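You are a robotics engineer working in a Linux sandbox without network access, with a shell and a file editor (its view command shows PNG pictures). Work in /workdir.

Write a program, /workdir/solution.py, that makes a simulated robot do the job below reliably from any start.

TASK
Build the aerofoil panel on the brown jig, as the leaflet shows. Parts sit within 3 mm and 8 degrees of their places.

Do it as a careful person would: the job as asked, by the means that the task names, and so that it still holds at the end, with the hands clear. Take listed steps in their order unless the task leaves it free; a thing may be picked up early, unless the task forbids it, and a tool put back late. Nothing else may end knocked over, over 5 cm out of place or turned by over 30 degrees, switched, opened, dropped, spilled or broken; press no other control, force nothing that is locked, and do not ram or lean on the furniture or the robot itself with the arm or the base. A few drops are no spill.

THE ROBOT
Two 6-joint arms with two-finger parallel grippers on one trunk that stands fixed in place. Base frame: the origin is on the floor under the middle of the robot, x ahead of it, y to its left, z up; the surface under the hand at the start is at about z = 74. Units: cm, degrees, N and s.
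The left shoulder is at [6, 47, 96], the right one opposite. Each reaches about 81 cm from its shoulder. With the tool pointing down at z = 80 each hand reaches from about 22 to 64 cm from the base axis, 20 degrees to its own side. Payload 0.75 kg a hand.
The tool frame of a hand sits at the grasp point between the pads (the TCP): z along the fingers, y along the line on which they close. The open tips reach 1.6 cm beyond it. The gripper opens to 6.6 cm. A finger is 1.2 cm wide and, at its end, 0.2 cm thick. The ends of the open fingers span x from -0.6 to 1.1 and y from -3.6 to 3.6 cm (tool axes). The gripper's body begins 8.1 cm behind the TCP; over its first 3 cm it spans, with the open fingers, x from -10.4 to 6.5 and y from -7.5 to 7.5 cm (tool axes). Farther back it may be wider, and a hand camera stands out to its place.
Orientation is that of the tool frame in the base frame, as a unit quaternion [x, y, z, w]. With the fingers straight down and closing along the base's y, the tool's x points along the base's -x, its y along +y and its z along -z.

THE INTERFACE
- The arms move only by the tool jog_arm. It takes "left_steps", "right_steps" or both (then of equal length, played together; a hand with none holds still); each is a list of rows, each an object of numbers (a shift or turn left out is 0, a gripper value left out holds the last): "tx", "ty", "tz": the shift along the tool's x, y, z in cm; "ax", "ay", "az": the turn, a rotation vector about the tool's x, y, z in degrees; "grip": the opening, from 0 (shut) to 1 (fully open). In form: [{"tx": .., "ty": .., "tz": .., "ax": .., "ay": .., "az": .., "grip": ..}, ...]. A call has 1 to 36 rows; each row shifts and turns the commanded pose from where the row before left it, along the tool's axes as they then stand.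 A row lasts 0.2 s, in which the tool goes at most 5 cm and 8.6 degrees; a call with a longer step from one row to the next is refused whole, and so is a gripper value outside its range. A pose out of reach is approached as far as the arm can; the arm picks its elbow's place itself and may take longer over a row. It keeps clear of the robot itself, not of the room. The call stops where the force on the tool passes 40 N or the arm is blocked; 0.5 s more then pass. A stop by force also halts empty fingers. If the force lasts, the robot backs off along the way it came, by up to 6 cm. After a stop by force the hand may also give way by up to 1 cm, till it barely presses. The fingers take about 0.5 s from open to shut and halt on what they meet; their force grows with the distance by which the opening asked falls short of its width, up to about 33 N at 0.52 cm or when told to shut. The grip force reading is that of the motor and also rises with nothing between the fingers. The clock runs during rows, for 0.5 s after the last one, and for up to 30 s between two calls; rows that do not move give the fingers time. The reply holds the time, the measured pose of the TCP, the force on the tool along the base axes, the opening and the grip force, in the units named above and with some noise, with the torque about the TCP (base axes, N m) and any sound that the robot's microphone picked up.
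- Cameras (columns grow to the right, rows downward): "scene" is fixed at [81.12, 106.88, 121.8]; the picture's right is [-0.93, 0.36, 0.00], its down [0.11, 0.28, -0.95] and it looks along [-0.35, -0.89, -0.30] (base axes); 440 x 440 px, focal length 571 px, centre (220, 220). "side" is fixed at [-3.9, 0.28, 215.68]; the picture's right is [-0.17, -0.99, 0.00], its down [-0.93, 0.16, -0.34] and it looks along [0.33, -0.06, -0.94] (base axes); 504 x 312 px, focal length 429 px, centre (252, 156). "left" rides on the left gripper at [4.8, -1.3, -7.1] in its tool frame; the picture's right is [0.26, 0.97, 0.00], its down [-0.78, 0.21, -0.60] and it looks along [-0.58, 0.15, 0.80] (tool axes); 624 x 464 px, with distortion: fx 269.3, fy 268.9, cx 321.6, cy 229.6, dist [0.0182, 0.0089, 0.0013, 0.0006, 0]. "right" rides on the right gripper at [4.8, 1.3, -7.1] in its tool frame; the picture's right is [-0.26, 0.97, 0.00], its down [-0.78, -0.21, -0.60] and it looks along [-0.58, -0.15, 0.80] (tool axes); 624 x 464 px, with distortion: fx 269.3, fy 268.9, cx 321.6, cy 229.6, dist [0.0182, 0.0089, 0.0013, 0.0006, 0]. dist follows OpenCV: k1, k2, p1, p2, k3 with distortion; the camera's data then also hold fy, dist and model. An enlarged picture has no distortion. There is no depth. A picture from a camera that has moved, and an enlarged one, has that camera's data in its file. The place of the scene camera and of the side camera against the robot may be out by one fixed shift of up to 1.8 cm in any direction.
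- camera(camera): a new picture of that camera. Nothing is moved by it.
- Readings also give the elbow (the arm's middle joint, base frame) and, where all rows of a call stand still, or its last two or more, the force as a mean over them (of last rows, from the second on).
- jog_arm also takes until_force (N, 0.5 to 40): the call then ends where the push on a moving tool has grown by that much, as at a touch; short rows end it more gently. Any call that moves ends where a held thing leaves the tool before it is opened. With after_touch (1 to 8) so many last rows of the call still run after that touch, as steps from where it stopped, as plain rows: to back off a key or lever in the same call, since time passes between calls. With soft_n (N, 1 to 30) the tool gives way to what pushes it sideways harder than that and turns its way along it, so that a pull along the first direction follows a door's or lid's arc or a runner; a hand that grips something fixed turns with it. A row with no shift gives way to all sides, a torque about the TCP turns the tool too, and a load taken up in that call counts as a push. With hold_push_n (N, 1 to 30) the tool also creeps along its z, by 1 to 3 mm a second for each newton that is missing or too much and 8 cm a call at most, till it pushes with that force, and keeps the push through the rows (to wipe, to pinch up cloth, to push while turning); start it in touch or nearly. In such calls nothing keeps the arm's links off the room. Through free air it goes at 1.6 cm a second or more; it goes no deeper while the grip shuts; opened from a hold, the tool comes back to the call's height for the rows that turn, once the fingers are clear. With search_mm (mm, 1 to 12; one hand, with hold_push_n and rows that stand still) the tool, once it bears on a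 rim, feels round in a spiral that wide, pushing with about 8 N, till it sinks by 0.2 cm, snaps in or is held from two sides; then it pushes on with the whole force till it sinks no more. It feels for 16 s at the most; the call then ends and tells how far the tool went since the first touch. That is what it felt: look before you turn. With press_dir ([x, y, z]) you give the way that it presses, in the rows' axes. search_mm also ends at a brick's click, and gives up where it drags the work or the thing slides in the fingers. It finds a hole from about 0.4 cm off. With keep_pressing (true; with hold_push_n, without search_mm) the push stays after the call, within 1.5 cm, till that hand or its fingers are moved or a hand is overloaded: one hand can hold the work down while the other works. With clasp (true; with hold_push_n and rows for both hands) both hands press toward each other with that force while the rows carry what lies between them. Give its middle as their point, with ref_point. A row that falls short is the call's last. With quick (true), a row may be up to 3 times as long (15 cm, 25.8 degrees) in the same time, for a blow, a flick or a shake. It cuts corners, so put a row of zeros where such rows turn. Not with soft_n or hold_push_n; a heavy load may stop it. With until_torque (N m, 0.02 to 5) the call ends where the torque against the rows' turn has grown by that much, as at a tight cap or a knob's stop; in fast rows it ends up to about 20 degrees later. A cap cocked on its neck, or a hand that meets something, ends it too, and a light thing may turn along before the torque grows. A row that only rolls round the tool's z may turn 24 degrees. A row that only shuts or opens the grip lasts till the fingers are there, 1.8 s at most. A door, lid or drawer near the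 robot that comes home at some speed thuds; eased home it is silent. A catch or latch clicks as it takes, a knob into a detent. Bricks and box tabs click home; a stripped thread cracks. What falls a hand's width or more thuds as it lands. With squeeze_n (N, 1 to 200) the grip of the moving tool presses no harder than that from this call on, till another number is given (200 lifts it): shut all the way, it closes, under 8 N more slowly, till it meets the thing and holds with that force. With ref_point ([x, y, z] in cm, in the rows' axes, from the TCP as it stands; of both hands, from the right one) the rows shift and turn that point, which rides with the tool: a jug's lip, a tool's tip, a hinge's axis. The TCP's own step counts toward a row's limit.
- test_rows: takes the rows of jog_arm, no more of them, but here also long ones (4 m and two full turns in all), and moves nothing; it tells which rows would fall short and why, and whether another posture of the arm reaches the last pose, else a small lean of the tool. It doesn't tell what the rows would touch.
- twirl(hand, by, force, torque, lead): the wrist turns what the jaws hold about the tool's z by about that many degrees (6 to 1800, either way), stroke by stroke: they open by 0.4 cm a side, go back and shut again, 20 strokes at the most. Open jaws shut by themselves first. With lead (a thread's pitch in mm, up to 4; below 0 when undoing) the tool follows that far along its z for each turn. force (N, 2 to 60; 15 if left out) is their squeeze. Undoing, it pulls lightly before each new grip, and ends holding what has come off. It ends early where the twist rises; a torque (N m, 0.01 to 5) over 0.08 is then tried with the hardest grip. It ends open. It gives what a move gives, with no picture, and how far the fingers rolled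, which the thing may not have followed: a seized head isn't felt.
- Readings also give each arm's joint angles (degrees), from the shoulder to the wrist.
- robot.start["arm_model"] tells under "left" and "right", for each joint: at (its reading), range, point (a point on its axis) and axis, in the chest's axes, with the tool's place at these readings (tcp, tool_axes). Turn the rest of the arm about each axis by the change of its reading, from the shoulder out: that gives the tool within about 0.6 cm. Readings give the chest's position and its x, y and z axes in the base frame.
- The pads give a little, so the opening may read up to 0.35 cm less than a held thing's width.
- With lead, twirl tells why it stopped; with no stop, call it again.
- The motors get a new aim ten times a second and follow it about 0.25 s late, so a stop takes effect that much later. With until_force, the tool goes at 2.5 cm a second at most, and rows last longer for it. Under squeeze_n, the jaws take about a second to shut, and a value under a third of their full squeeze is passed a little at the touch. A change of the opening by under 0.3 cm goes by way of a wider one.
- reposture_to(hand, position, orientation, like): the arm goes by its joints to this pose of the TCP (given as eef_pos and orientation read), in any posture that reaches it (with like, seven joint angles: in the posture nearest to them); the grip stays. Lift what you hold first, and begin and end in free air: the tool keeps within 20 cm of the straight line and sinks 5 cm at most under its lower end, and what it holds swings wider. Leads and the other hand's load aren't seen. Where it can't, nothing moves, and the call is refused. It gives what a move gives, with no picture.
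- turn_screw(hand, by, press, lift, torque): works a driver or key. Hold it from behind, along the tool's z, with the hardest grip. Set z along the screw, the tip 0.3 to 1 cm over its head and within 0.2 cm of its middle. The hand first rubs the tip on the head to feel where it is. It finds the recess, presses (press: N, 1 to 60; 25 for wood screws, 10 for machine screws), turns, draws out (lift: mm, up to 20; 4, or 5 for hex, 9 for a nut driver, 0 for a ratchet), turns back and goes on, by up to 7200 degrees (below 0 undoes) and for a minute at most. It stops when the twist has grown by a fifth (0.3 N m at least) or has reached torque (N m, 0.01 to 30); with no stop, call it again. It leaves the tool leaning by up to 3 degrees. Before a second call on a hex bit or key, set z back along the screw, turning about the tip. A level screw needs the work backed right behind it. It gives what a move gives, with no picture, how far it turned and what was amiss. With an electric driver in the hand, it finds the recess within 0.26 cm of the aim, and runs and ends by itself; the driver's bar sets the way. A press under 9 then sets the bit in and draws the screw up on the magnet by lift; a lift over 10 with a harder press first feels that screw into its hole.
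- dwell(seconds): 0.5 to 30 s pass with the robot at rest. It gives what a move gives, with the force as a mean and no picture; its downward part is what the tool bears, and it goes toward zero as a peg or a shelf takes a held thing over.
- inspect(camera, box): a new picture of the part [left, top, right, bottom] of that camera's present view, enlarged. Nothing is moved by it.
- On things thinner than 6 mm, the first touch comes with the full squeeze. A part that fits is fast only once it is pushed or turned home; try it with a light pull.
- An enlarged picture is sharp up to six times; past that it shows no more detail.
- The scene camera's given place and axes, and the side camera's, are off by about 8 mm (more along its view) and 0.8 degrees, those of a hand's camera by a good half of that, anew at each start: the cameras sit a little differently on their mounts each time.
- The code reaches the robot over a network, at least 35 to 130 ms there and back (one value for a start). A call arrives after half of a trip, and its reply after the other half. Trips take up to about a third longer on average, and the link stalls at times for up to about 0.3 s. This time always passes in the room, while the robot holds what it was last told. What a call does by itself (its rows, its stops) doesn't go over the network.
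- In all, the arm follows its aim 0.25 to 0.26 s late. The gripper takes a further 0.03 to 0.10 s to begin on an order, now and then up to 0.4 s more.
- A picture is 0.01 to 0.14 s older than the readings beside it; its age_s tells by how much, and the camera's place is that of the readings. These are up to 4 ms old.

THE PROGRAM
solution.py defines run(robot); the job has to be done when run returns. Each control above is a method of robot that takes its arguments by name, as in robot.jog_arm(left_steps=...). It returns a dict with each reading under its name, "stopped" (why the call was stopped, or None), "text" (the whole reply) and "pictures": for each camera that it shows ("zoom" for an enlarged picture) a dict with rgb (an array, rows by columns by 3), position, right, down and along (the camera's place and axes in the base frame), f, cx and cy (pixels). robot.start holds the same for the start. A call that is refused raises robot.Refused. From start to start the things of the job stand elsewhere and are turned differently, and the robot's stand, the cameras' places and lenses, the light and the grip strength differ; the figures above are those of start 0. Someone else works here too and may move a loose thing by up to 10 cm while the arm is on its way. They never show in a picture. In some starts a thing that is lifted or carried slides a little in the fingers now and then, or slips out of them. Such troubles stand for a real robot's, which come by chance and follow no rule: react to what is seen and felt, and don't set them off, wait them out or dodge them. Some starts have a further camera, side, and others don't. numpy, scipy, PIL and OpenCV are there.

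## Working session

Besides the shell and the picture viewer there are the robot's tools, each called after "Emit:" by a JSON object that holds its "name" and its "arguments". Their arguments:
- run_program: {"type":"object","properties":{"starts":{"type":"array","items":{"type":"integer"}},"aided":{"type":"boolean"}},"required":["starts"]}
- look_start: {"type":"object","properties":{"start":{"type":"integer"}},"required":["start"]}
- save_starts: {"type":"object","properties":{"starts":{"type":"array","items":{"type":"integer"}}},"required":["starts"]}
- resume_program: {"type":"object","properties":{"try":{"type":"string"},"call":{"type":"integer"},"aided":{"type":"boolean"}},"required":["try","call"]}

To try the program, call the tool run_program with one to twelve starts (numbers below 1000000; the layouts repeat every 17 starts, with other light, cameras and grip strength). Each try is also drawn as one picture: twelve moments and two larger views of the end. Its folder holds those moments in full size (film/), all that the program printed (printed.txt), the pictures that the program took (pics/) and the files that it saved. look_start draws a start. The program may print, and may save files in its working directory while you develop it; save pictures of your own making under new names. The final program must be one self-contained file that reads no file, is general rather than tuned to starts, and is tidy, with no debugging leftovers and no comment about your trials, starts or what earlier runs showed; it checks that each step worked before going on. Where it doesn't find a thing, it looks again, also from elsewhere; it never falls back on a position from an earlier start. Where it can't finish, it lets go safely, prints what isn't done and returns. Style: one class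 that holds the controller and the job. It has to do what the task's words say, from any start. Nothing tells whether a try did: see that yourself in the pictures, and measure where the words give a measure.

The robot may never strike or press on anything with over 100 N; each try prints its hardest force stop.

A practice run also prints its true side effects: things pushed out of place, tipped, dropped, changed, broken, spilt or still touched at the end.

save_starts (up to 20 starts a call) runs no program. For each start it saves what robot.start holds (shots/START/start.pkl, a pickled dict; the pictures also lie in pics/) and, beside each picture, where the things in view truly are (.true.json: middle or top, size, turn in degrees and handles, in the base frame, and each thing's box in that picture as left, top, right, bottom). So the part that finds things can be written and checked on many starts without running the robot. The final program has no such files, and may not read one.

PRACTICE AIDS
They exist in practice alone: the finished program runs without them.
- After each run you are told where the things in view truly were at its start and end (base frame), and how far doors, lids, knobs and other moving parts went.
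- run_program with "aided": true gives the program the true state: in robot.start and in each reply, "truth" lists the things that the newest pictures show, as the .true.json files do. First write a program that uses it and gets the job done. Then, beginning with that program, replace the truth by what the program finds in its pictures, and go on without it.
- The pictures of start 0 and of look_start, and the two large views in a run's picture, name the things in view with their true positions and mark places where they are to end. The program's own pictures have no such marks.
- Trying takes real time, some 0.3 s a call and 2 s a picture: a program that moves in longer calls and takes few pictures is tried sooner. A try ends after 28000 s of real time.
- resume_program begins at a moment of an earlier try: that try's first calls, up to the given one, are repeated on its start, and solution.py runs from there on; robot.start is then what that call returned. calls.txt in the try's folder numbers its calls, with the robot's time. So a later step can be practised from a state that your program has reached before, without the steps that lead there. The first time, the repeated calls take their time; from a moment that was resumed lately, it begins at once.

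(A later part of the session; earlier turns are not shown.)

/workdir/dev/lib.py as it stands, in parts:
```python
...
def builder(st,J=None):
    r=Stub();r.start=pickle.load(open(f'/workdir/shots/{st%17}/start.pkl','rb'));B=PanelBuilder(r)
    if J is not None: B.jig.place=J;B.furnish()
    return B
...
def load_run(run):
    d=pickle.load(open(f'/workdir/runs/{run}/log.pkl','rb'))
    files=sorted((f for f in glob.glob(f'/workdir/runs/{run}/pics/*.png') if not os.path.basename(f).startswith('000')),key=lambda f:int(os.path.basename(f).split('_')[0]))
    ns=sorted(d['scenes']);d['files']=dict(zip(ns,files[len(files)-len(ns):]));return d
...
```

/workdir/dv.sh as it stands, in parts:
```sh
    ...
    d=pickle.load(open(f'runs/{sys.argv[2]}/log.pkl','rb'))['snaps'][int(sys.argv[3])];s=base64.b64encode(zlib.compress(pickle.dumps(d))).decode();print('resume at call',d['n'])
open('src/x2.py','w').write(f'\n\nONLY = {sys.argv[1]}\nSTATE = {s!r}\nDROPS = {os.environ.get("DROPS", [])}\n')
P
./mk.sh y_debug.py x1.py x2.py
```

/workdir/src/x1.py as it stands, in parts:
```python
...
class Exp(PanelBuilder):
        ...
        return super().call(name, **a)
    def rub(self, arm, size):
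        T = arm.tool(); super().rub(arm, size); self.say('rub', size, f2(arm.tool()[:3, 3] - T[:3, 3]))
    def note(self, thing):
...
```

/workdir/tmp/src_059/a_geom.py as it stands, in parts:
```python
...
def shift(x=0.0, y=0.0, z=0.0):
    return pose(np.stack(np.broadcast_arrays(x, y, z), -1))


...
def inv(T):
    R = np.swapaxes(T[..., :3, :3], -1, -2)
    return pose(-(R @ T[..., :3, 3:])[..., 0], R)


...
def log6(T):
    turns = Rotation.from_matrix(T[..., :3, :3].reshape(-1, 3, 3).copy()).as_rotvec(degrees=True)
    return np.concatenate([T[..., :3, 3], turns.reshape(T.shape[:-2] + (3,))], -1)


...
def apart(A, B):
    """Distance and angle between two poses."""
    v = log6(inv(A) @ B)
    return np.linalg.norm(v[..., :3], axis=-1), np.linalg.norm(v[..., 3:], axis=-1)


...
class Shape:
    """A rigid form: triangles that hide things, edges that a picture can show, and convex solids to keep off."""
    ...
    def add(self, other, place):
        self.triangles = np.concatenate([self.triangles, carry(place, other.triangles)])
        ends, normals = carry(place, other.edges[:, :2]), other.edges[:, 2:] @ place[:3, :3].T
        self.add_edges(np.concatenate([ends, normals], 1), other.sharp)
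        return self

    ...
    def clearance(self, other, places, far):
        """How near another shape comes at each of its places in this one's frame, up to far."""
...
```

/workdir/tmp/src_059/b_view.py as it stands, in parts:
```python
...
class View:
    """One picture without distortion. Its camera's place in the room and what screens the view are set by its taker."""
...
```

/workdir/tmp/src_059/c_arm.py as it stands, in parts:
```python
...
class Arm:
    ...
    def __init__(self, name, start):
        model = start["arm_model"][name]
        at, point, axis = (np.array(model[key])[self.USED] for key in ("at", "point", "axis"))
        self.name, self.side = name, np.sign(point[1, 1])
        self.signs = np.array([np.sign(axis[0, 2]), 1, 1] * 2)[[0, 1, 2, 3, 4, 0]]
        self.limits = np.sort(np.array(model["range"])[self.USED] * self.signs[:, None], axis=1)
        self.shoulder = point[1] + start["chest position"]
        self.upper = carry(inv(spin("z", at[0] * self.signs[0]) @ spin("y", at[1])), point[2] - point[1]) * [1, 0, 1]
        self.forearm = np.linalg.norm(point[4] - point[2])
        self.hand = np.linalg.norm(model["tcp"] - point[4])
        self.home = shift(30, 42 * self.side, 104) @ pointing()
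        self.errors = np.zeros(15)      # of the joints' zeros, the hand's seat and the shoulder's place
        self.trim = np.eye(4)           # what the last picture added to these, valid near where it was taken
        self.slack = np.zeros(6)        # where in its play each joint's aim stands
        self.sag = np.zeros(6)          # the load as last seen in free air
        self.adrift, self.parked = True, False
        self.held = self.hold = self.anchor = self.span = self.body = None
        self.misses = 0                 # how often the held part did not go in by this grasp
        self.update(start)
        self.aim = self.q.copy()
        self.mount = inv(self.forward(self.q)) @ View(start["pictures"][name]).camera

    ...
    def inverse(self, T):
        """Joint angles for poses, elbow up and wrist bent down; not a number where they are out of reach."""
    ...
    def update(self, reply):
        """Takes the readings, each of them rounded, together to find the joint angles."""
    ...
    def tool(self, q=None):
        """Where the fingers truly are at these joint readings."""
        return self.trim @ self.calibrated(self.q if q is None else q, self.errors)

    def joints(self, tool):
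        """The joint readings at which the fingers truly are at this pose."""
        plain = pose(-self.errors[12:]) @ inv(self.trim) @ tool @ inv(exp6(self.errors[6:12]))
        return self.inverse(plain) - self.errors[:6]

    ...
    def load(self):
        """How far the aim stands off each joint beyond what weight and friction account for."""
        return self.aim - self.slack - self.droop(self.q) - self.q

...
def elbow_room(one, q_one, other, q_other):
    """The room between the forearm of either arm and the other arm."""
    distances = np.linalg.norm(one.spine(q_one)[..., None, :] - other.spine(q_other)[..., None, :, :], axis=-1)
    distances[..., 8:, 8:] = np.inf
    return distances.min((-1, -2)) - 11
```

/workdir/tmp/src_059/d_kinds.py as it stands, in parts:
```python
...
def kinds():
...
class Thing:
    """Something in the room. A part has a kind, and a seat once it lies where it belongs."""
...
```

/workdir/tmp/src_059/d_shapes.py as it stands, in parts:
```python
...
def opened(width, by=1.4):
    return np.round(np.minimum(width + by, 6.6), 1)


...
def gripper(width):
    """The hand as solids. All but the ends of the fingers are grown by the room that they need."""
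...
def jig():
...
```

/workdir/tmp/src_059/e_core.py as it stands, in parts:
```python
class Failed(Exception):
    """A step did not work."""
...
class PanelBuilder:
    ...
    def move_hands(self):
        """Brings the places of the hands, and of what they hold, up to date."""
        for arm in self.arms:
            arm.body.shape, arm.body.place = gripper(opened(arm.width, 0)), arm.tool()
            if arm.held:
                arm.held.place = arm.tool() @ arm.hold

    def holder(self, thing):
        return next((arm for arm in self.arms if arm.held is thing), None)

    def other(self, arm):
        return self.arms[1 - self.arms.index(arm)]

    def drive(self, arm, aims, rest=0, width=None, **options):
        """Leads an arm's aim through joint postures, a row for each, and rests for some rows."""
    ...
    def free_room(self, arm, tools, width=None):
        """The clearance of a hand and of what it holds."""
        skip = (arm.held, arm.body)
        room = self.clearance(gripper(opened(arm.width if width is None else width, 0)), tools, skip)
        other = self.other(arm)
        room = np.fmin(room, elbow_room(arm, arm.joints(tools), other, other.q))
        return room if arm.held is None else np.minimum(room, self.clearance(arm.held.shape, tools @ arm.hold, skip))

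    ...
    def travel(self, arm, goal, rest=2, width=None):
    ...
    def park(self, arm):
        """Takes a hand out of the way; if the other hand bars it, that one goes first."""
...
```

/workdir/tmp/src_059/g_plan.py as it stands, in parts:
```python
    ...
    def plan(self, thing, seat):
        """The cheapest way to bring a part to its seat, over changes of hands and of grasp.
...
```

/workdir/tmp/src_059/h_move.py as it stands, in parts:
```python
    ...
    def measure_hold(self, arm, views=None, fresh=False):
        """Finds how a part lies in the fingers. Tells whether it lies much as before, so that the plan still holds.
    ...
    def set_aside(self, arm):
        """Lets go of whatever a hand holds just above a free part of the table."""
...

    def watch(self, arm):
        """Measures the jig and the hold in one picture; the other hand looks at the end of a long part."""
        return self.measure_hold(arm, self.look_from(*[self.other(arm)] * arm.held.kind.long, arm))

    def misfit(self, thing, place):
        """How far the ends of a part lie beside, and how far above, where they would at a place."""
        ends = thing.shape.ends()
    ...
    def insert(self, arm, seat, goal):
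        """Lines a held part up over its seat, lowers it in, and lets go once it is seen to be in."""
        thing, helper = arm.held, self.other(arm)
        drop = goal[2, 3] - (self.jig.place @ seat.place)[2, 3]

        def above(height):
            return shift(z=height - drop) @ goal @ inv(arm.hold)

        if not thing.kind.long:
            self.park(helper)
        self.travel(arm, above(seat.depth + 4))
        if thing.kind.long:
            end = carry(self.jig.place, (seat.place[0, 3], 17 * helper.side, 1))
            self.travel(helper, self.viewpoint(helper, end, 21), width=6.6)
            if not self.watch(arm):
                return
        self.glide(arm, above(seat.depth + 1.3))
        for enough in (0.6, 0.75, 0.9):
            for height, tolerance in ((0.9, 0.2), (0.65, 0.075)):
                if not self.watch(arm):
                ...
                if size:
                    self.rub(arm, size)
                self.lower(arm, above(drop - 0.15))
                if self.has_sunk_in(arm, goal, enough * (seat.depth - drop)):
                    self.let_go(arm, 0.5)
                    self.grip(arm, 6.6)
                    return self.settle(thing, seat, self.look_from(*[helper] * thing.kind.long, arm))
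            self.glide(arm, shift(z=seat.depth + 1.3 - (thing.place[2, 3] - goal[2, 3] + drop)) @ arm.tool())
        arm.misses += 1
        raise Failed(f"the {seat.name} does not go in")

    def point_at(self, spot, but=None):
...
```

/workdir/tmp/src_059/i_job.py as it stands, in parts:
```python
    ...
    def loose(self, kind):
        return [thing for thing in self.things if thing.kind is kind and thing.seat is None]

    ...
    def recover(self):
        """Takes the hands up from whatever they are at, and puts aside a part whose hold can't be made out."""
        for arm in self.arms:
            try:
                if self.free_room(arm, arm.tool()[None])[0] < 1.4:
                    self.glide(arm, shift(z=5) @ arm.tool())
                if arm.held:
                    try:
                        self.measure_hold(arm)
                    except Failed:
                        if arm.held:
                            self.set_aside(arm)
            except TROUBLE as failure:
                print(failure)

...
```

```bash
cd /workdir; sed -n '/=== 17/,/=== 18/p' runs/060_start607/trace.txt; for f in 755_right 759_left 760_right 761_right 773_right; do cat runs/059_start607/pics/$f.json | tr -d '\n ' | cut -c1-400; echo; done; grep -n "def track" -A32 src/f_find.py; grep -n "class View" -A30 src/b_view.py
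```

```text
 696  === 17 spruce spar 0.0
 696  PICK right tip[.0 .0 -.3] z[.0 .0 -1.0] cam[-.0 -1.0 -.0]
 698   track r ok [1.00 .90] [-.19 -3.20 -.07][-.6 -3.7 -.6] @ [-12.63 4.06 -1.60][-1.1 -7.6 -5.3]
 698   again 1.89 [-.19 -3.20 -.07 -.62 -3.71 -.59]
 698  PICK right tip[.0 .0 -.3] z[.0 .0 -1.0] cam[-.0 1.0 .0]
 700   track r ok [1.00 .85] [.01 -.30 .45][-3.8 -17.6 .7] @ [-12.71 3.77 -1.15][-5.8 -25.0 -4.6]
 700   again 1.89 [.01 -.30 .45 -3.80 -17.62 .74]
 700  PICK right tip[.0 .0 -.3] z[.0 .0 -1.0] cam[-.0 1.0 .0]
 702   track r ok [1.00 .95] [-.23 -.11 .16][-1.8 -.2 -.7] @ [-12.56 3.88 -.92][-37.7 5.8 170.9]
 702   again 1.89 [-.23 -.11 .16 -1.79 -.24 -.72]
 703   steady 0 [.02 .05 .38] [-.1 .0 .1]
 705   steady 1 [-.01 .07 -.00] [.0 -.0 -.3]
 706   grip r 0 -> 0.68 32.5
 708   track r ok [.98 .84] [.00 -.03 -.17][-.3 -.5 .0] @ [-12.59 3.81 4.37][-37.7 4.7 170.4]
 708  INSERT right 
 712   track l ok [.92 .75] [.58 .01 -.32][.2 -.4 .1] @ [-3.28 -.80 7.09][-.8 -.0 179.9]
 712  INSERT right 
 716   track l ok [.99 .92] [-.02 .01 -.02][-.7 .3 .1] @ [-3.48 -.09 6.98][.6 -.9 .8]
 719   track l ok [.96 .88] [-.02 .00 .01][-.6 .1 .0] @ [-3.28 .12 4.32][-.3 .2 -.1]
 721   steady 2 [.02 -.12 -.13] [.0 -.1 -.1]
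 723   track l ok [.97 .92] [.00 .01 -.03][-.6 .4 .1] @ [-3.18 -.13 3.81][.3 -.0 -.1]
 727   steady 4 [-.02 -.04 -.19] [-.2 .1 -.1]
 731   lower [.18 -.04 1.23 s-0.0] [.19 -.06 .93 s0.1] [.20 -.04 .94 s0.5] [.19 .03 .90 s0.8]
 733   track l ok [.98 .90] [-.03 -.01 .04][-.3 .2 -.1] @ [-3.03 .02 2.93][.1 -.1 -.1]
 733   misfit [.20 .76]
 733   misfit [.20 .76]
 733   track l ok [.96 .85] [.21 -.00 .59][.0 .6 -.1] @ [-3.00 -.00 2.79][.0 .6 -.1]
 733   misfit [.23 .61]
 734   rub 0.3 [-.33 -.01 -.72]
 737   lower [-.07 .14 .12 s0.3] [-.07 .12 .14 s0.4] [-.07 .08 .13 s0.6]
 739   track l ok [.98 .94] [.01 .00 -.01][-.4 -.1 -.0] @ [-3.26 .16 2.24][.0 -.4 -.0]
 739   misfit [.17 .04]
 741   grip r 1.3 -> 1.28 0.1
 743   grip r 6.6 -> 6.59 0.0
 745   misfit [.25 .11]
 745   track l ok [.92 .86] [-.09 .02 .01][.1 .7 -.0] @ [-3.30 .02 2.21][.1 .7 -.0]
 745   misfit [.10 .05]
 745  === 18 carbon tube 0.0
{"position":[38.31,-0.03,87.39],"right":[0.9063,-0.4163,0.0723],"down":[-0.3564,-0.6614,0.6599],"along":[-0.2269,-0.6239,-0.7479],"f":269.3,"cx":321.6,"cy":229.6,"fy":268.9,"dist":[0.0182,0.0089,0.0013,0.0006,0],"model":"radial","age_s":0.089}

{"position":[41.81,6.76,96.84],"right":[-0.2275,0.9738,0.0019],"down":[0.7639,0.1772,0.6205],"along":[0.6039,0.1427,-0.7842],"f":269.3,"cx":321.6,"cy":229.6,"fy":268.9,"dist":[0.0182,0.0089,0.0013,0.0006,0],"model":"radial","age_s":0.07}

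{"position":[48.61,-4.01,90.2],"right":[0.9445,-0.3265,-0.037],"down":[-0.2293,-0.7359,0.6372],"along":[-0.2353,-0.5932,-0.7698],"f":269.3,"cx":321.6,"cy":229.6,"fy":268.9,"dist":[0.0182,0.0089,0.0013,0.0006,0],"model":"radial","age_s":0.08}

{"position":[48.62,-4.01,90.2],"right":[0.9445,-0.3264,-0.037],"down":[-0.2294,-0.736,0.637],"along":[-0.2351,-0.5931,-0.77],"f":269.3,"cx":321.6,"cy":229.6,"fy":268.9,"dist":[0.0182,0.0089,0.0013,0.0006,0],"model":"radial","age_s":0.073}

{"position":[48.64,-3.98,90.2],"right":[0.9447,-0.326,-0.0367],"down":[-0.2294,-0.7366,0.6363],"along":[-0.2345,-0.5926,-0.7705],"f":269.3,"cx":321.6,"cy":229.6,"fy":268.9,"dist":[0.0182,0.0089,0.0013,0.0006,0],"model":"radial","age_s":0.071}

42:    def track(self, views, thing, frame, leeways, guesses=()):
43-        """Finds a thing near its known place or else near other guesses; a long part also along its length.
44-
45-        Tells how clearly it shows, from 0 if not at all up to 2."""
46-        quality, share, place = self.match(views, thing, thing.place, frame, leeways)
47-        for guess in guesses if quality < 0.8 else ():
48-            other = self.match(views, thing, guess, frame, leeways)
49-            if other[0] + other[1] > quality + share + 0.1:
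50-                quality, share, place = other
51-        if thing.kind.long and share > 0.3:
52-            by, gain = self.lengthwise(views, thing, place)
53-            if gain > 0.5 and abs(by) > 1:
54-                other = self.match(views, thing, place @ shift(y=by), frame, leeways[:1])
55-                if other[0] + 0.1 * (gain - min(abs(by) / 5, 1)) > quality:
56-                    quality, share, place = other
57-        if share < 0.5:
58-            return 0.0
59-        thing.place = place
60-        return quality + share
61-
62-    def lengthwise(self, views, thing, place):
63-        """The shift along a long part that lays it where its edges show, and over how many more cm they then do."""
64-        stretched, votes = Shape().add(thing.shape, np.diag([1, 2, 1, 1])), np.zeros(177)
65-        for view in views:
66-            seen_at = inv(view.camera) @ place
67-            points, normals, _ = view.edges(stretched, seen_at, self.screens(view, thing), 2)
68-            if len(points):
69-                pixels, further = (view.pixel(carry(seen_at, points + [0, y, 0])) for y in (0, 0.4))
70-                offsets, strengths = view.steps_across(pixels, normals, 2)
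71-                shown = np.clip(((abs(offsets) < 1.3) * strengths).max(1) / 0.03 - 1.5, -1, 1)
72-                bins = np.round(points[:, 1] / 0.4).astype(int) + 88
73-                say = np.minimum(np.linalg.norm(further - pixels, axis=1) / 3.2, 1) ** 3      # little if seen end on
74-                counts = np.maximum(np.bincount(bins, minlength=177), 1)
17:class View:
18-    """One picture without distortion. Its camera's place in the room and what screens the view are set by its taker."""
19-
20-    maps = {}
21-
22-    def __init__(self, picture):
23-        self.f, self.centre = float(picture["f"]), np.array([picture["cx"], picture["cy"]]) - 0.5
24-        axes = np.c_[picture["right"], picture["down"], picture["along"]]
25-        self.camera = pose(picture["position"], Rotation.from_matrix(axes).as_matrix())
26-        self.rgb = picture["rgb"].astype(np.float32)
27-        self.height, self.width = self.rgb.shape[:2]
28-        self.valid = np.ones((self.height, self.width), np.uint8)
29-        if "dist" in picture:
30-            key = (self.f, picture["fy"], *self.centre, *picture["dist"])
31-            if key not in View.maps:
32-                K = np.array([[self.f, 0, self.centre[0]], [0, picture["fy"], self.centre[1]], [0, 0, 1]])
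33-                ideal = K.copy()
34-                ideal[1, 1] = self.f
35-                View.maps[key] = cv2.initUndistortRectifyMap(
36-                    K, np.array(picture["dist"], float), None, ideal, (self.width, self.height), cv2.CV_32FC1)
37-            self.rgb = cv2.remap(self.rgb, *View.maps[key], cv2.INTER_CUBIC, borderMode=cv2.BORDER_REPLICATE).clip(0)
38-            self.valid = cv2.remap(self.valid, *View.maps[key], cv2.INTER_NEAREST)
39-        self.valid = cv2.erode(self.valid, np.ones((7, 7), np.uint8), borderValue=0)
40-        self.tone = cv2.GaussianBlur(self.rgb, (0, 0), 0.6) + 25.0
41-
42-    def pixel(self, points):
43-        """Pixels of points that are given in the camera's frame."""
44-        return self.f * points[..., :2] / np.maximum(points[..., 2:], 1e-3) + self.centre
45-
46-    def project(self, points):
47-        return self.pixel(carry(inv(self.camera), points))
```

```bash
cd /workdir/dev; cat > re607.py <<'P'
from lib import *
d=load_run('060_start607');s=d['snaps'][17]
B=builder(607)
for a,x in zip(B.arms,s['arms']):
    m0=a.mount.copy(); a.__dict__.update(x)
    pic=json.load(open(f'/workdir/runs/059_start607/pics/000_{a.name}.json')) if os.path.exists(f'/workdir/runs/059_start607/pics/000_{a.name}.json') else None
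    a.m0=m0
B.covariance=s['cov']
for k,T in s['fix'].items(): getattr(B,k).place=T
for name,T,merit,k in s['things']:
    t=Thing(B.kinds[name].shape,T,B.kinds[name]);t.seat=None if k is None else B.steps[k];B.things.append(t)
    if t.seat and 'rib' in name: B.reference=Shape().add(B.reference,np.eye(4)).add(t.shape,t.seat.place)
def picture(n,arm):
    f=f'/workdir/runs/059_start607/pics/{n}_{arm.name}.png';pic=json.load(open(f[:-3]+'json'));pic['rgb']=np.array(Image.open(f).convert('RGB'));return pic
def at(n,arm,width):
    pic=picture(n,arm);arm.q=arm.inverse(View(pic).camera@inv(arm.m0));arm.width=width;arm.trim=np.eye(4);B.move_hands();return pic
class R:
    def camera(self,camera): return dict(pictures={camera:PICS[camera]})
B.robot=R();r,l=B.right,B.left
spar=[t for t in B.loose(B.kinds['spruce spar'])][0]
PICS={'right':at(755,r,.68)}
g=spar.kind.grasps;tool=min((x[0] for x in g),key=lambda T:np.linalg.norm(T[:3,3]-[0,0,1.3])+abs(T[2,2]+1)*10)
r.held,r.span=spar,.8;r.hold=r.anchor=inv(tool);B.move_hands()
print(B.measure_hold(r,fresh=True),log6(r.hold@inv(r.anchor)))
PICS={'right':at(760,r,.68),'left':at(759,l,6.6)}
print('room now',B.free_room(r,r.tool()[None]))
h=r.hold.copy()
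print(B.watch(r),log6(r.hold@inv(h)),log6(inv(B.jig.place)@spar.place))
seat=B.steps[17]
for f in range(3):
    B.failures=f
    c,move,args=B.plan(spar,seat);goal=args[2]
    T=shift(z=seat.depth+4)@goal@inv(r.hold)
    print(move.__name__,log6(inv(B.jig.place)@goal),apart(T,r.tool()),B.free_room(r,T[None]),'left body',l.body.shape.clearance(gripper(opened(.68,0)),inv(l.body.place)@T[None],1.5),'elbow',elbow_room(r,r.joints(T),l,l.q))
P
python re607.py
```

```text
True [-0.05 -0.05 -0.41  0.08  2.58 -0.17]
room now [1.5]
False [-0.46  0.05 -0.23 -0.19  0.79  0.26] [ -2.7   -0.57   6.9    0.09  -0.5  179.23]
insert [-3.21  0.    2.2   0.    0.    0.  ] (np.float64(0.5361161566787684), np.float64(179.22663724234417)) [-2.42] left body [-2.42] elbow 7.017423213586071
insert [-3.21  0.    2.2   0.    0.    0.  ] (np.float64(0.5361161566787684), np.float64(179.22663724234417)) [-2.42] left body [-2.42] elbow 7.017423213586071
insert [-3.21  0.    2.2   0.    0.    0.  ] (np.float64(0.5361161566787684), np.float64(179.22663724234417)) [-2.42] left body [-2.42] elbow 7.017423213586071
```

```bash
cd /workdir; python - <<'P'
import sys
sys.path.insert(0,'dev'); from ed import sub
sub('h_move','''        if not thing.kind.long:
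            self.park(helper)
        self.travel(arm, above(seat.depth + 4))
''','''        self.park(helper)
        self.travel(arm, above(seat.depth + 4))
''')
sub('h_move','''        arm.misses += 1
        raise Failed(f"the {seat.name} does not go in")
''','''        raise Failed(f"the {seat.name} does not go in")
''')
sub('i_job','''        """Takes the hands up from whatever they are at, and puts aside a part whose hold can't be made out."""
''','''        """Takes the hands up from whatever they are at; puts aside a part whose hold is unclear or keeps failing."""
''')
sub('i_job','''                if arm.held:
                    try:
                        self.measure_hold(arm)
                    except Failed:
                        if arm.held:
                            self.set_aside(arm)
''','''                if arm.held:
                    arm.misses += 1
                    try:
                        self.measure_hold(arm)
                        hopeless = arm.misses > 4
                    except Failed:
                        hopeless = True
                    if hopeless and arm.held:
                        self.set_aside(arm)
''')
sub('c_arm','# how often the held part did not go in by this grasp','# how often a move has failed with the present hold')
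s=open('src/x1.py').read()
a="""    def rub(self, arm, size):
"""
b="""    def watch(self, arm):
        if self.step in STUBBORN and STUBBORN[self.step] > 0:
            STUBBORN[self.step] -= 1; self.out += f' X{self.step}'; raise Failed('injected')
        return super().watch(arm)
    def rub(self, arm, size):
"""
assert a in s and 'STUBBORN' not in s
open('src/x1.py','w').write(s.replace(a,b))
s=open('dv.sh').read()
s=s.replace('''DROPS = {os.environ.get("DROPS", [])}\\n''','''DROPS = {os.environ.get("DROPS", [])}\\nSTUBBORN = {os.environ.get("STUBBORN", "{}")}\\n''')
open('dv.sh','w').write(s)
P
STUBBORN='{0:2, 17:5, 18:3, 19:2}' ./dv.sh None; cat src/x2.py; cat src/f_find.py | sed -n '75,422p'
```

```text
ONLY = None
STATE = None
DROPS = []
STUBBORN = {0:2, 17:5, 18:3, 19:2}
                votes += 0.4 * np.bincount(bins, say * shown, 177) / counts
        shifts = 0.4 * np.arange(-44, 45)
        gains = np.convolve(votes, np.ones(89), "valid") - 0.15 * abs(shifts)
        return shifts[gains.argmax()], gains.max() - gains[44]

    def match(self, views, thing, expected, frame, leeways):
        """The quality, the share of edges found and the place of a thing that may be off an expected place, in a frame,
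        by the first leeway, or, less likely, by a later one."""
        frame = inv(expected) @ frame
        sights = [(view, inv(view.camera), self.screens(view, thing)) for view in views]
        outlines = [view.edges(thing.shape, to_camera @ expected, screens, 5) for view, to_camera, screens in sights]
        if min(len(outline[0]) for outline in outlines) < 6:
            return 0.0, 0.0, expected

        def cost(places, sigmas):
            return 0.004 * ((log6(inv(expected @ frame) @ places @ frame) / sigmas) ** 2).sum(-1)

        def score(places, sigmas):
            return np.mean([view.scores(outline, inv(view.camera) @ places, 1.5)
                            for view, outline in zip(views, outlines)], 0) - cost(places, sigmas)

        def fitted(start, sigmas, handicap):
            place, spread, fits = expected, adjoint(frame) @ doubt(*sigmas) @ adjoint(frame).T, []
            for view, to_camera, screens in sights:
                fits.append(view.fit(thing.shape, to_camera @ place, spread, screens, (4, 3, 2), to_camera @ start))
                place = start = view.camera @ fits[-1].place
                spread = fits[-1].spread
            quality = np.mean([fit.quality for fit in fits]) - cost(place, sigmas) - handicap
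            return quality, np.mean([fit.share for fit in fits]), place

        results = [fitted(expected, leeways[0], 0)]
        for k, sigmas in enumerate(np.array(leeways)):
            guesses = expected @ frame @ exp6(self.random.normal(size=(1500 + 3000 * k, 6)) * sigmas * 1.3) @ inv(frame)
            scores = score(guesses, sigmas)
            for _ in range(1 + 3 * k):
                off_best = log6(inv(guesses[scores.argmax()] @ frame) @ guesses @ frame)
                close = np.linalg.norm(off_best / leeways[0] * (sigmas > leeways[0]), axis=1) < 1.5
                steps = np.array(leeways[0]) / 2
                start, _ = self.climb(lambda places: score(places, sigmas), guesses[close], steps, 2, frame)
                results.append(fitted(start, sigmas, 0.02 + 0.04 * k))
                scores[close] = -np.inf
        return max(results, key=lambda result: result[0])

    @staticmethod
    def contrast(views, masks, inside, outside, known=None):
        """A score for poses: how much more of the masks lies under some points than under others, where known."""
        images = [np.dstack([cv2.GaussianBlur((mask & (seen > 0)).astype(np.float32), (0, 0), 1.0), seen > 0])
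                  for mask, seen in zip(masks, known or [view.free for view in views])]

        def share(places, points):
            hits, seen = np.moveaxis(sum(view.sample(image, view.pixel(carry(inv(view.camera) @ places, points)))
                                         for view, image in zip(views, images)).sum(1), -1, 0)
            return hits / (seen + 0.1 * len(points))

        return lambda places: share(places, inside) - sum(share(places, points) for points in outside) / len(outside)

    def find_leaflet(self, views):
        """Finds the leaflet by the step from table to paper along its foot and its sides."""
        def rim(offsets):
            u, d = grid(np.linspace(0, 1, 12), offsets)
            up, across = np.r_[d, 1 + 8 * u, 1 + 8 * u], np.r_[40 * u - 20, d - 21, 21 - d]
            return np.c_[up / 2, across, 0.45 + up * 0.87]

        paper = [abs(view.colours[0]) + 0.3 * np.maximum(view.colours[2], 0) > 0.06 for view in views]
        x, y, yaw = grid(np.arange(10, 26.0), np.arange(-10, 11, 2), np.arange(-12, 13, 3))
        score = self.contrast(views, paper, rim([0.25, 0.8, 1.6]), [rim([-0.25, -0.8, -1.6])])
        guesses = self.jig.place @ shift(x, y, -BOARD) @ spin("z", yaw)
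        self.leaflet.place, _ = self.climb(score, guesses, [0.6, 1.2, 0, 0, 0, 2])

    def find_stand(self, views):
        """Finds the stand by its two dark bars. Spars may hide their ends; a place in line with the jig wins ties."""
        def points(*axes):
            x, y, z, end = grid(*axes, (-11, 11))
            return np.c_[x, y + end, z]

        def score(places):
            off = abs(carry(places, inside) - carry(square, inside)).max((1, 2))
            return darkness(places) - 0.12 * np.minimum(off, 1.5)

        along, square = np.linspace(-4.25, 4.25, 9), self.jig.place @ shift(-17.1, 0, 1.2 - BOARD)
        inside, outside = points(along, (-0.65, 0.65), (-1.1, 0)), [points(along, (-1.4, 1.4), [-0.6])]
        outside += [points([x], (-0.5, 0, 0.5), (-1.2, -0.6, 0)) for x in (-5.1, 5.1)]
        darkness = self.contrast(views, [view.colours[2] < -0.4 for view in views], inside, outside,
                                 [view.open & (view.colours[0] < 0.25) for view in views])
        x, y, yaw = grid(np.arange(-8, 4.1, 0.5), np.arange(-10, 10.1, 0.5), np.arange(-9, 10, 3))
        place, merit = self.climb(score, square @ shift(x, y) @ spin("z", yaw), [0.3, 0.3, 0, 0, 0, 1.5], 5)
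        self.stand.place = place if merit > 0.25 else None
        return merit > 0.25

    def find_rack(self, views):
        """Finds the rack by the edges of the ribs in it, and tells the dark end ribs from the others."""
        plywood, lanes = self.kinds["plywood rib"], shift(y=2.6 * (np.arange(8) - 3.5))
        full = Shape().add(self.rack.shape, np.eye(4))
        for lane in lanes:
            full.add(plywood.shape, lane)
        place = self.jig.place @ shift(-1.5, 33, 1.6 - BOARD)
        for size in (1.0, 0.3):
            outlines = [view.edges(full, inv(view.camera) @ place, view.fingers, 14) for view in views]
            x, y, yaw = size * np.array(grid(np.arange(-4, 4.1, 0.8), np.arange(-4, 4.1, 0.4), np.arange(-6, 7, 3)))
            place, _ = self.climb(lambda places: sum(view.scores(outline, inv(view.camera) @ places, 1.2 + size)
                                                     for view, outline in zip(views, outlines)),
                                  place @ shift(x, y) @ spin("z", yaw), size * np.array([0.4, 0.2, 0.1, 0, 0, 1.5]), 5)
        shares = []
        for view in views:
            place, _, share, _, _ = self.refine(view, Thing(full), place, doubt(0.2, 0.2, 0.1, 0.2, 0.2, 0.5))
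            shares.append(share)
        if max(shares) < 0.45:
            return False
        self.rack.place, view = place, views[-1]
        side = 0.25 * np.sign((inv(place) @ view.camera)[1, 3])
        face = [(x, side, z) for x, z in ((-5, 2.1), (-4.4, 2.1), (-2, 2.1), (-1, 2.05), (0.5, 1.9))]
        warmth = np.median(view.sample(view.colours[0], view.project(carry(place @ lanes, face))), 1)
        for lane, rank in zip(lanes, warmth.argsort().argsort()):
            kind = self.kinds["end rib"] if rank < 2 else plywood
            self.things.append(Thing(kind.shape, place @ lane, kind))
        return True

    def find_bars(self, views, kind, count):
        """Notes up to so many more long parts of a kind that show in some pictures."""
        masks = [closed(kind.colour(*view.colours), 3) & view.open & ~grown(view.board, 13) for view in views]
        along = np.linspace(-17.2, 17.2, 40)
        axis = np.c_[0 * along, along, 0 * along]
        ends = [np.array([(0, end * y, 0) for y in (17.9, 18.3, 18.8, 19.5, 20.5, 22, 23.5)]) for end in (-1, 1)]

        def unlikely(places):
            heights = carry(places, axis[[0, -1]])[..., 2] - TABLE
            return (np.maximum(0.3 - heights, 0) + 0.05 * np.maximum(heights - 1.8, 0)).sum(1)

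        for _ in range(count):
            for view, mask in zip(views, masks):
                for known in self.things:
                    if known.kind and known.kind.long:
                        mask &= ~grown(view.silhouette(known.shape, inv(view.camera) @ known.place), 7)
            spots = np.concatenate([view.ground(np.argwhere(mask)[:, ::-1], TABLE + 1)
                                    for view, mask in zip(views, masks)])
            if len(spots) < 300:
                break
            a, b = spots[self.random.integers(len(spots), size=(2, 10000))]
            guesses = (pose(a) @ spin("z", np.degrees(np.arctan2(*(b - a).T[1::-1])) % 180 - 90)
                       @ shift(0, self.random.uniform(-12, 12, len(a)), self.random.uniform(-0.6, 0.6, len(a))))
            score = self.contrast(views, masks, axis, [axis[::2] + [0.9, 0, 0], axis[::2] - [0.9, 0, 0], *ends])
            for _ in range(2):
                place, merit = self.climb(lambda places: score(places) - unlikely(places),
                                          guesses, [0.3, 2, 0.4, 1.5, 0, 1])
                guesses = place @ shift(*grid([-0.3, 0, 0.3], np.arange(-15, 15, 0.2), [-0.6, 0, 0.6]))
            if merit < 0.45:
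                break
            roll = 12.1 if kind.name == "spruce spar" else 0.1
            thing, spread = Thing(kind.shape, place, kind), doubt(0.2, 0.4, 0.4, 1.2, roll, 0.5)
            for view in views:
                thing.place, spread, share, _, _ = self.refine(view, thing, thing.place, spread + doubt(0.06, 0.1))
                thing.merit = max(thing.merit, merit + share)
            self.note(thing)

    def stray(self, view, kind):
        """For each pixel whether it speaks for an unknown part of a kind (1), against one (-1), or hardly at all."""
        covered, misleading = np.zeros((2, view.height, view.width), np.uint8)
        for thing in self.things:
            if thing.kind or thing in (self.leaflet, self.other(view.arm).body):
                distinct = thing.kind and thing.kind.slender and not kind.slender
                view.silhouette(thing.shape, inv(view.camera) @ thing.place, covered if distinct else misleading)
        warm, _, bright = view.colours
        bare = grown(view.board, 5) & (abs(warm - 0.55) < 0.25) & (bright < 0.12)
        mask = kind.colour(*view.colours) & view.bench & ~grown(misleading, 5) & ~(bare & kind.long)
        known = view.bench & ~grown(covered | misleading, 5)
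        return np.where(closed(~closed(~mask, 3), 3), 1, np.where(known, -1, -0.1)).astype(np.float32)

    def stray_spot(self, view, kind):
        """Where the largest patch lies that may be a part of a kind, if it is large enough."""
        mask = ~closed(self.stray(view, kind) < 1, 5)
        labels = cv2.connectedComponents(grown(mask, 15).astype(np.uint8))[1] * mask
        if mask.any():
            pixels = np.argwhere(labels == np.bincount(labels[mask]).argmax())[:, ::-1]
            spot = view.ground(pixels.mean(0), TABLE + 2)
            distance = np.linalg.norm(spot - view.camera[:3, 3])
            if len(pixels) * (distance / view.f) ** 2 > 0.1 * kind.sizes[1] * kind.sizes[2] and distance < 40:
                return spot
        return None

    def find_fallen(self, views, kind):
        """Notes a part that lies anyhow, on or against other things, from pictures of several sides."""
        signs = [self.stray(view, kind) for view in views]
        points, normals = kind.shape.surface(200, self.random)
        middle, half = points.mean(0), np.ptp(kind.shape.cloud, axis=0) / 2
        spots = [view.ground(self.random.choice(np.argwhere(sign > 0)[:, ::-1], 8000),
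                             TABLE + self.random.uniform(0, 8, (8000, 1)))
                 for view, sign in zip(views, signs) if sign.max() > 0]
        if len(spots) < 2:
            return
        spots = np.concatenate(spots)
        support = sum(view.sample(sign, view.project(spots)) for view, sign in zip(views, signs))
        a, b = spots[np.argsort(-support)[self.random.integers(2000, size=(2, 12000))]]
        heading, slope = np.degrees([np.arctan2(*(b - a).T[1::-1]), np.arcsin(unit(b - a)[:, 2])])
        along = pose(a) @ spin("z", heading) @ spin("y", -slope)
        guesses = (along @ spin("x", self.random.uniform(0, 360, len(a))) @ spin("z", 90 * kind.long)
                   @ pose(-middle - 0.8 * (self.random.choice(points, len(a)) - middle)))

        def score(places, blur):
            total = 0
            for view, sign in zip(views, signs):
                seen_at = inv(view.camera) @ places
                seen = carry(seen_at, points)
                facing = abs((normals @ np.swapaxes(seen_at[:, :3, :3], 1, 2) * unit(seen)).sum(2))
                areas = facing * ((a.mean(0) - view.camera[:3, 3]) ** 2).sum() / (seen ** 2).sum(2)
                votes = view.sample(cv2.GaussianBlur(sign, (0, 0), blur), view.pixel(seen))
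                total += 2 * (areas * votes).mean(1) / len(views)
            return total + np.minimum(carry(places, points)[..., 2].min(1) - TABLE + 0.2, 0) / 2

        steps = np.r_[0.12 * np.maximum(half, 3), 35 / np.maximum(np.maximum(half[[1, 0, 0]], half[[2, 2, 1]]), 1.5)]
        place, _ = self.climb(lambda places: score(places, 3), guesses, steps, 5, pose(middle))
        flip, roll = grid((0, 180), range(0, 360, 45))
        turns = spin("y" if kind.long else "x", roll) @ spin("z", flip)
        found = []
        for turn in turns if kind.slender else pose(R=Rotation.create_group("O").as_matrix()):
            turned = place @ pose(middle) @ turn @ pose(-middle)
            start, merit = self.climb(lambda places: score(places, 1), turned[None], steps, 6, pose(middle))
            found.append((merit, Thing(kind.shape, start, kind)))
        found = sorted(found, key=lambda each: -each[0])[:5]
        for merit, thing in found:
            clarity = self.track(views, thing, thing.place @ pose(middle), [steps / 3])
            thing.merit, thing.askew = clarity + 0.5 * merit, True
        self.note(max((thing for _, thing in found), key=lambda thing: thing.merit))

    @staticmethod
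    def lying(place, slack=1.0):
        """The covariance, in its own frame, of a part that lies on a level surface."""
        A = adjoint(inv(pose(R=place[:3, :3])))
        return A @ doubt(0.4 * slack, 0.4 * slack, 0.2, 0.6, 0.6, 6 * slack) @ A.T

    def blobs(self, view, kind):
        """The patches of a kind's colour that are about its size: where each lies, and its mask."""
        mask = (kind.colour(*view.colours) & view.open).astype(np.uint8)
        mask = cv2.morphologyEx(mask, cv2.MORPH_OPEN, np.ones((3, 3), np.uint8))
        if kind.white is not None:
            near = cv2.distanceTransform(1 - mask, cv2.DIST_L2, 3) < 1.7 * view.f / (view.camera[2, 3] - TABLE)
            mask[near & view.open & ((view.colours[2] > 0.22) | (view.colours[0] < -0.35))] = 1
        mask = cv2.morphologyEx(mask, cv2.MORPH_CLOSE, np.ones((7, 7), np.uint8))
        for outline in cv2.findContours(mask, cv2.RETR_EXTERNAL, cv2.CHAIN_APPROX_NONE)[0]:
            outline = cv2.convexHull(outline)
            pixel = outline[:, 0].astype(float).mean(0)
            middle = view.ground(pixel, TABLE + 1.3)
            eye = view.camera[:3, 3]
            rays = unit(view.ground(outline[:, 0], TABLE) - eye) * np.linalg.norm(middle - eye)
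            area = np.linalg.norm(np.cross(rays - rays.mean(0), np.roll(rays, 1, 0) - rays.mean(0)).sum(0)) / 2
            if 0.18 < area / (kind.sizes[1] * kind.sizes[2]) < 1.9:
                yield middle, cv2.fillConvexPoly(np.zeros_like(mask), outline, 1)

    def explain(self, view, thing, mask):
        """The merit and the resting pose of a part that best fills a patch; one like its last has a head start."""
        left, top, width, height = cv2.boundingRect(mask)
        margin = max(width, height) // 2 + 4
        window = np.s_[max(top - margin, 0):top + height + margin, max(left - margin, 0):left + width + margin]
        corner, patch = (window[1].start, window[0].start), mask[window] > 0
        rows, columns = np.nonzero(patch)
        centre, to_camera = np.array([columns.mean(), rows.mean()]) + corner, inv(view.camera)

        def familiar(place):
            return 0 if thing.place is None else 0.1 * (apart(place, thing.place @ thing.kind.turns)[1].min() < 25)

        def drawn(place, floor):
            known = patch | view.open[window] & ~(view.board[window] & (floor == TABLE))
            own = view.silhouette(thing.shape, to_camera @ place, np.zeros(patch.shape, np.uint8), corner)
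            return (own > 0) & known

        def overlap(place, floor):
            own = drawn(place, floor)
            return (own & patch).sum() / (patch.sum() + 0.5 * (own & ~patch).sum()) + whiteness(place) + familiar(place)

        def whiteness(place):
            if thing.kind.white is None:
                return 0
            bright = view.sample(view.colours[2], view.project(carry(place, thing.kind.white)))
            return 0.4 * np.clip(4 * bright + 0.4, 0, 1).mean() - 0.1

        def lies_there(place, floor):
            sunk = inv(self.jig.place) @ shift(z=-0.8 * (floor > TABLE)) @ place
            gaps = self.board.gap(carry(sunk, thing.shape.cloud), 1)
            return gaps.min() > -0.5 if floor == TABLE else (gaps < 0).sum() > 0.1 * len(gaps)

        guesses = []
        for floor in (TABLE, TABLE + BOARD):
            edge = (abs(carry(inv(self.jig.place), view.ground(centre, floor + 1))[:2]) - (9.5, 19)).max()
            for k, rest in enumerate(thing.kind.rests if (edge > -2 if floor == TABLE else edge < 0.5) else []):
                half = carry(rest, thing.shape.solids[0][0])[:, 2].mean()
                middle = view.ground(centre, floor + half)
                for yaw in range(0, 360, 15):
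                    place = shift(*middle[:2], floor) @ spin("z", yaw) @ rest
                    rows, columns = np.nonzero(drawn(place, floor))
                    if len(rows):
                        drawn_middle = view.ground(np.array([columns.mean(), rows.mean()]) + corner, floor + half)
                        place = pose(middle - drawn_middle) @ place
                        if edge > 4 or lies_there(place, floor):
                            guesses.append((overlap(place, floor) + 0.05 * (k == 0), k, floor, place))
        results = []
        for _, k, floor, place in sorted(guesses, key=lambda guess: -guess[0]):
            if len(results) < 6 and all(apart(place, other @ thing.kind.turns)[1].min() > 25 for _, other in results):
                place, _, share, _, found = self.refine(view, thing, place, self.lying(place), (6, 3, 2))
                merit = overlap(place, floor) + share + 0.02 * found / np.sqrt(patch.sum()) + 0.08 * (k == 0)
                results.append((merit, place))
        return max(results, key=lambda result: result[0], default=(0, None))

    def note(self, thing):
        """Enters a loose part that was seen well enough, unless it cuts the frame or a better sighting is there."""
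        skip = [other for other in self.things if thing.kind.slender or not (other.seat and other.kind.slender)]
        if thing.merit <= 1.5 or self.clearance(thing.shape, thing.place[None], skip, 0.1)[0] < -0.5:
            return
        rivals = [other for other in self.things if other.kind and self.overlap(thing, other)]
        if all(other.seat is None and not self.holder(other) and other.merit < thing.merit for other in rivals):
            self.things = [other for other in self.things if other not in rivals] + [thing]

    @staticmethod
    def overlap(one, other):
        core = one.shape.cloud * 0.6 + one.shape.cloud.mean(0) * 0.4
        return other.shape.gap(carry(inv(other.place) @ one.place, core), 0.3).mean() < 0.2

    def scan(self, view, among=None):
        """Notes the small parts that a picture shows, and the spots that only look like one."""
        for kind in among or [self.kinds[name] for name in ("foam block", "tray", "servo", "pitot block")]:
            for middle, mask in self.blobs(view, kind):
                thing = Thing(kind.shape, None, kind)
                if np.linalg.norm(middle - view.camera[:3, 3]) < 46:
                    thing.merit, thing.place = self.explain(view, thing, mask)
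                if thing.merit > 1.6:
                    self.note(thing)
                else:
                    self.hints.append((kind, middle))

    def forget(self, thing):
        self.things = [other for other in self.things if other is not thing]
        self.hints.append((thing.kind, thing.place[:3, 3]))

    def find_again(self, view, thing):
        """Measures a loose part from close by, by its colour or else by its edges; if it is gone, it is forgotten."""
        before, kind = thing.place, thing.kind
        self.read_colours(view)
        by_edges = kind.slender or thing.askew
        for middle, mask in () if by_edges else self.blobs(view, kind):
            if np.linalg.norm(middle - before[:3, 3]) < 3.5:
                merit, place = self.explain(view, thing, mask)
                if merit > 1.5:
                    thing.merit, thing.place = merit, min(place @ kind.turns, key=lambda each: apart(each, before)[1])
                    return
        leeway = [0.25, 0.25, 0.25, 1.5, 6 if kind.name == "spruce spar" else 1, 1]
        if self.track([view], thing, before, [leeway]) <= (0 if by_edges else 1.7):
            self.forget(thing)
            if not kind.slender:
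                self.scan(view, [kind])
            raise Failed(f"the {kind.name} is not where it was")
```

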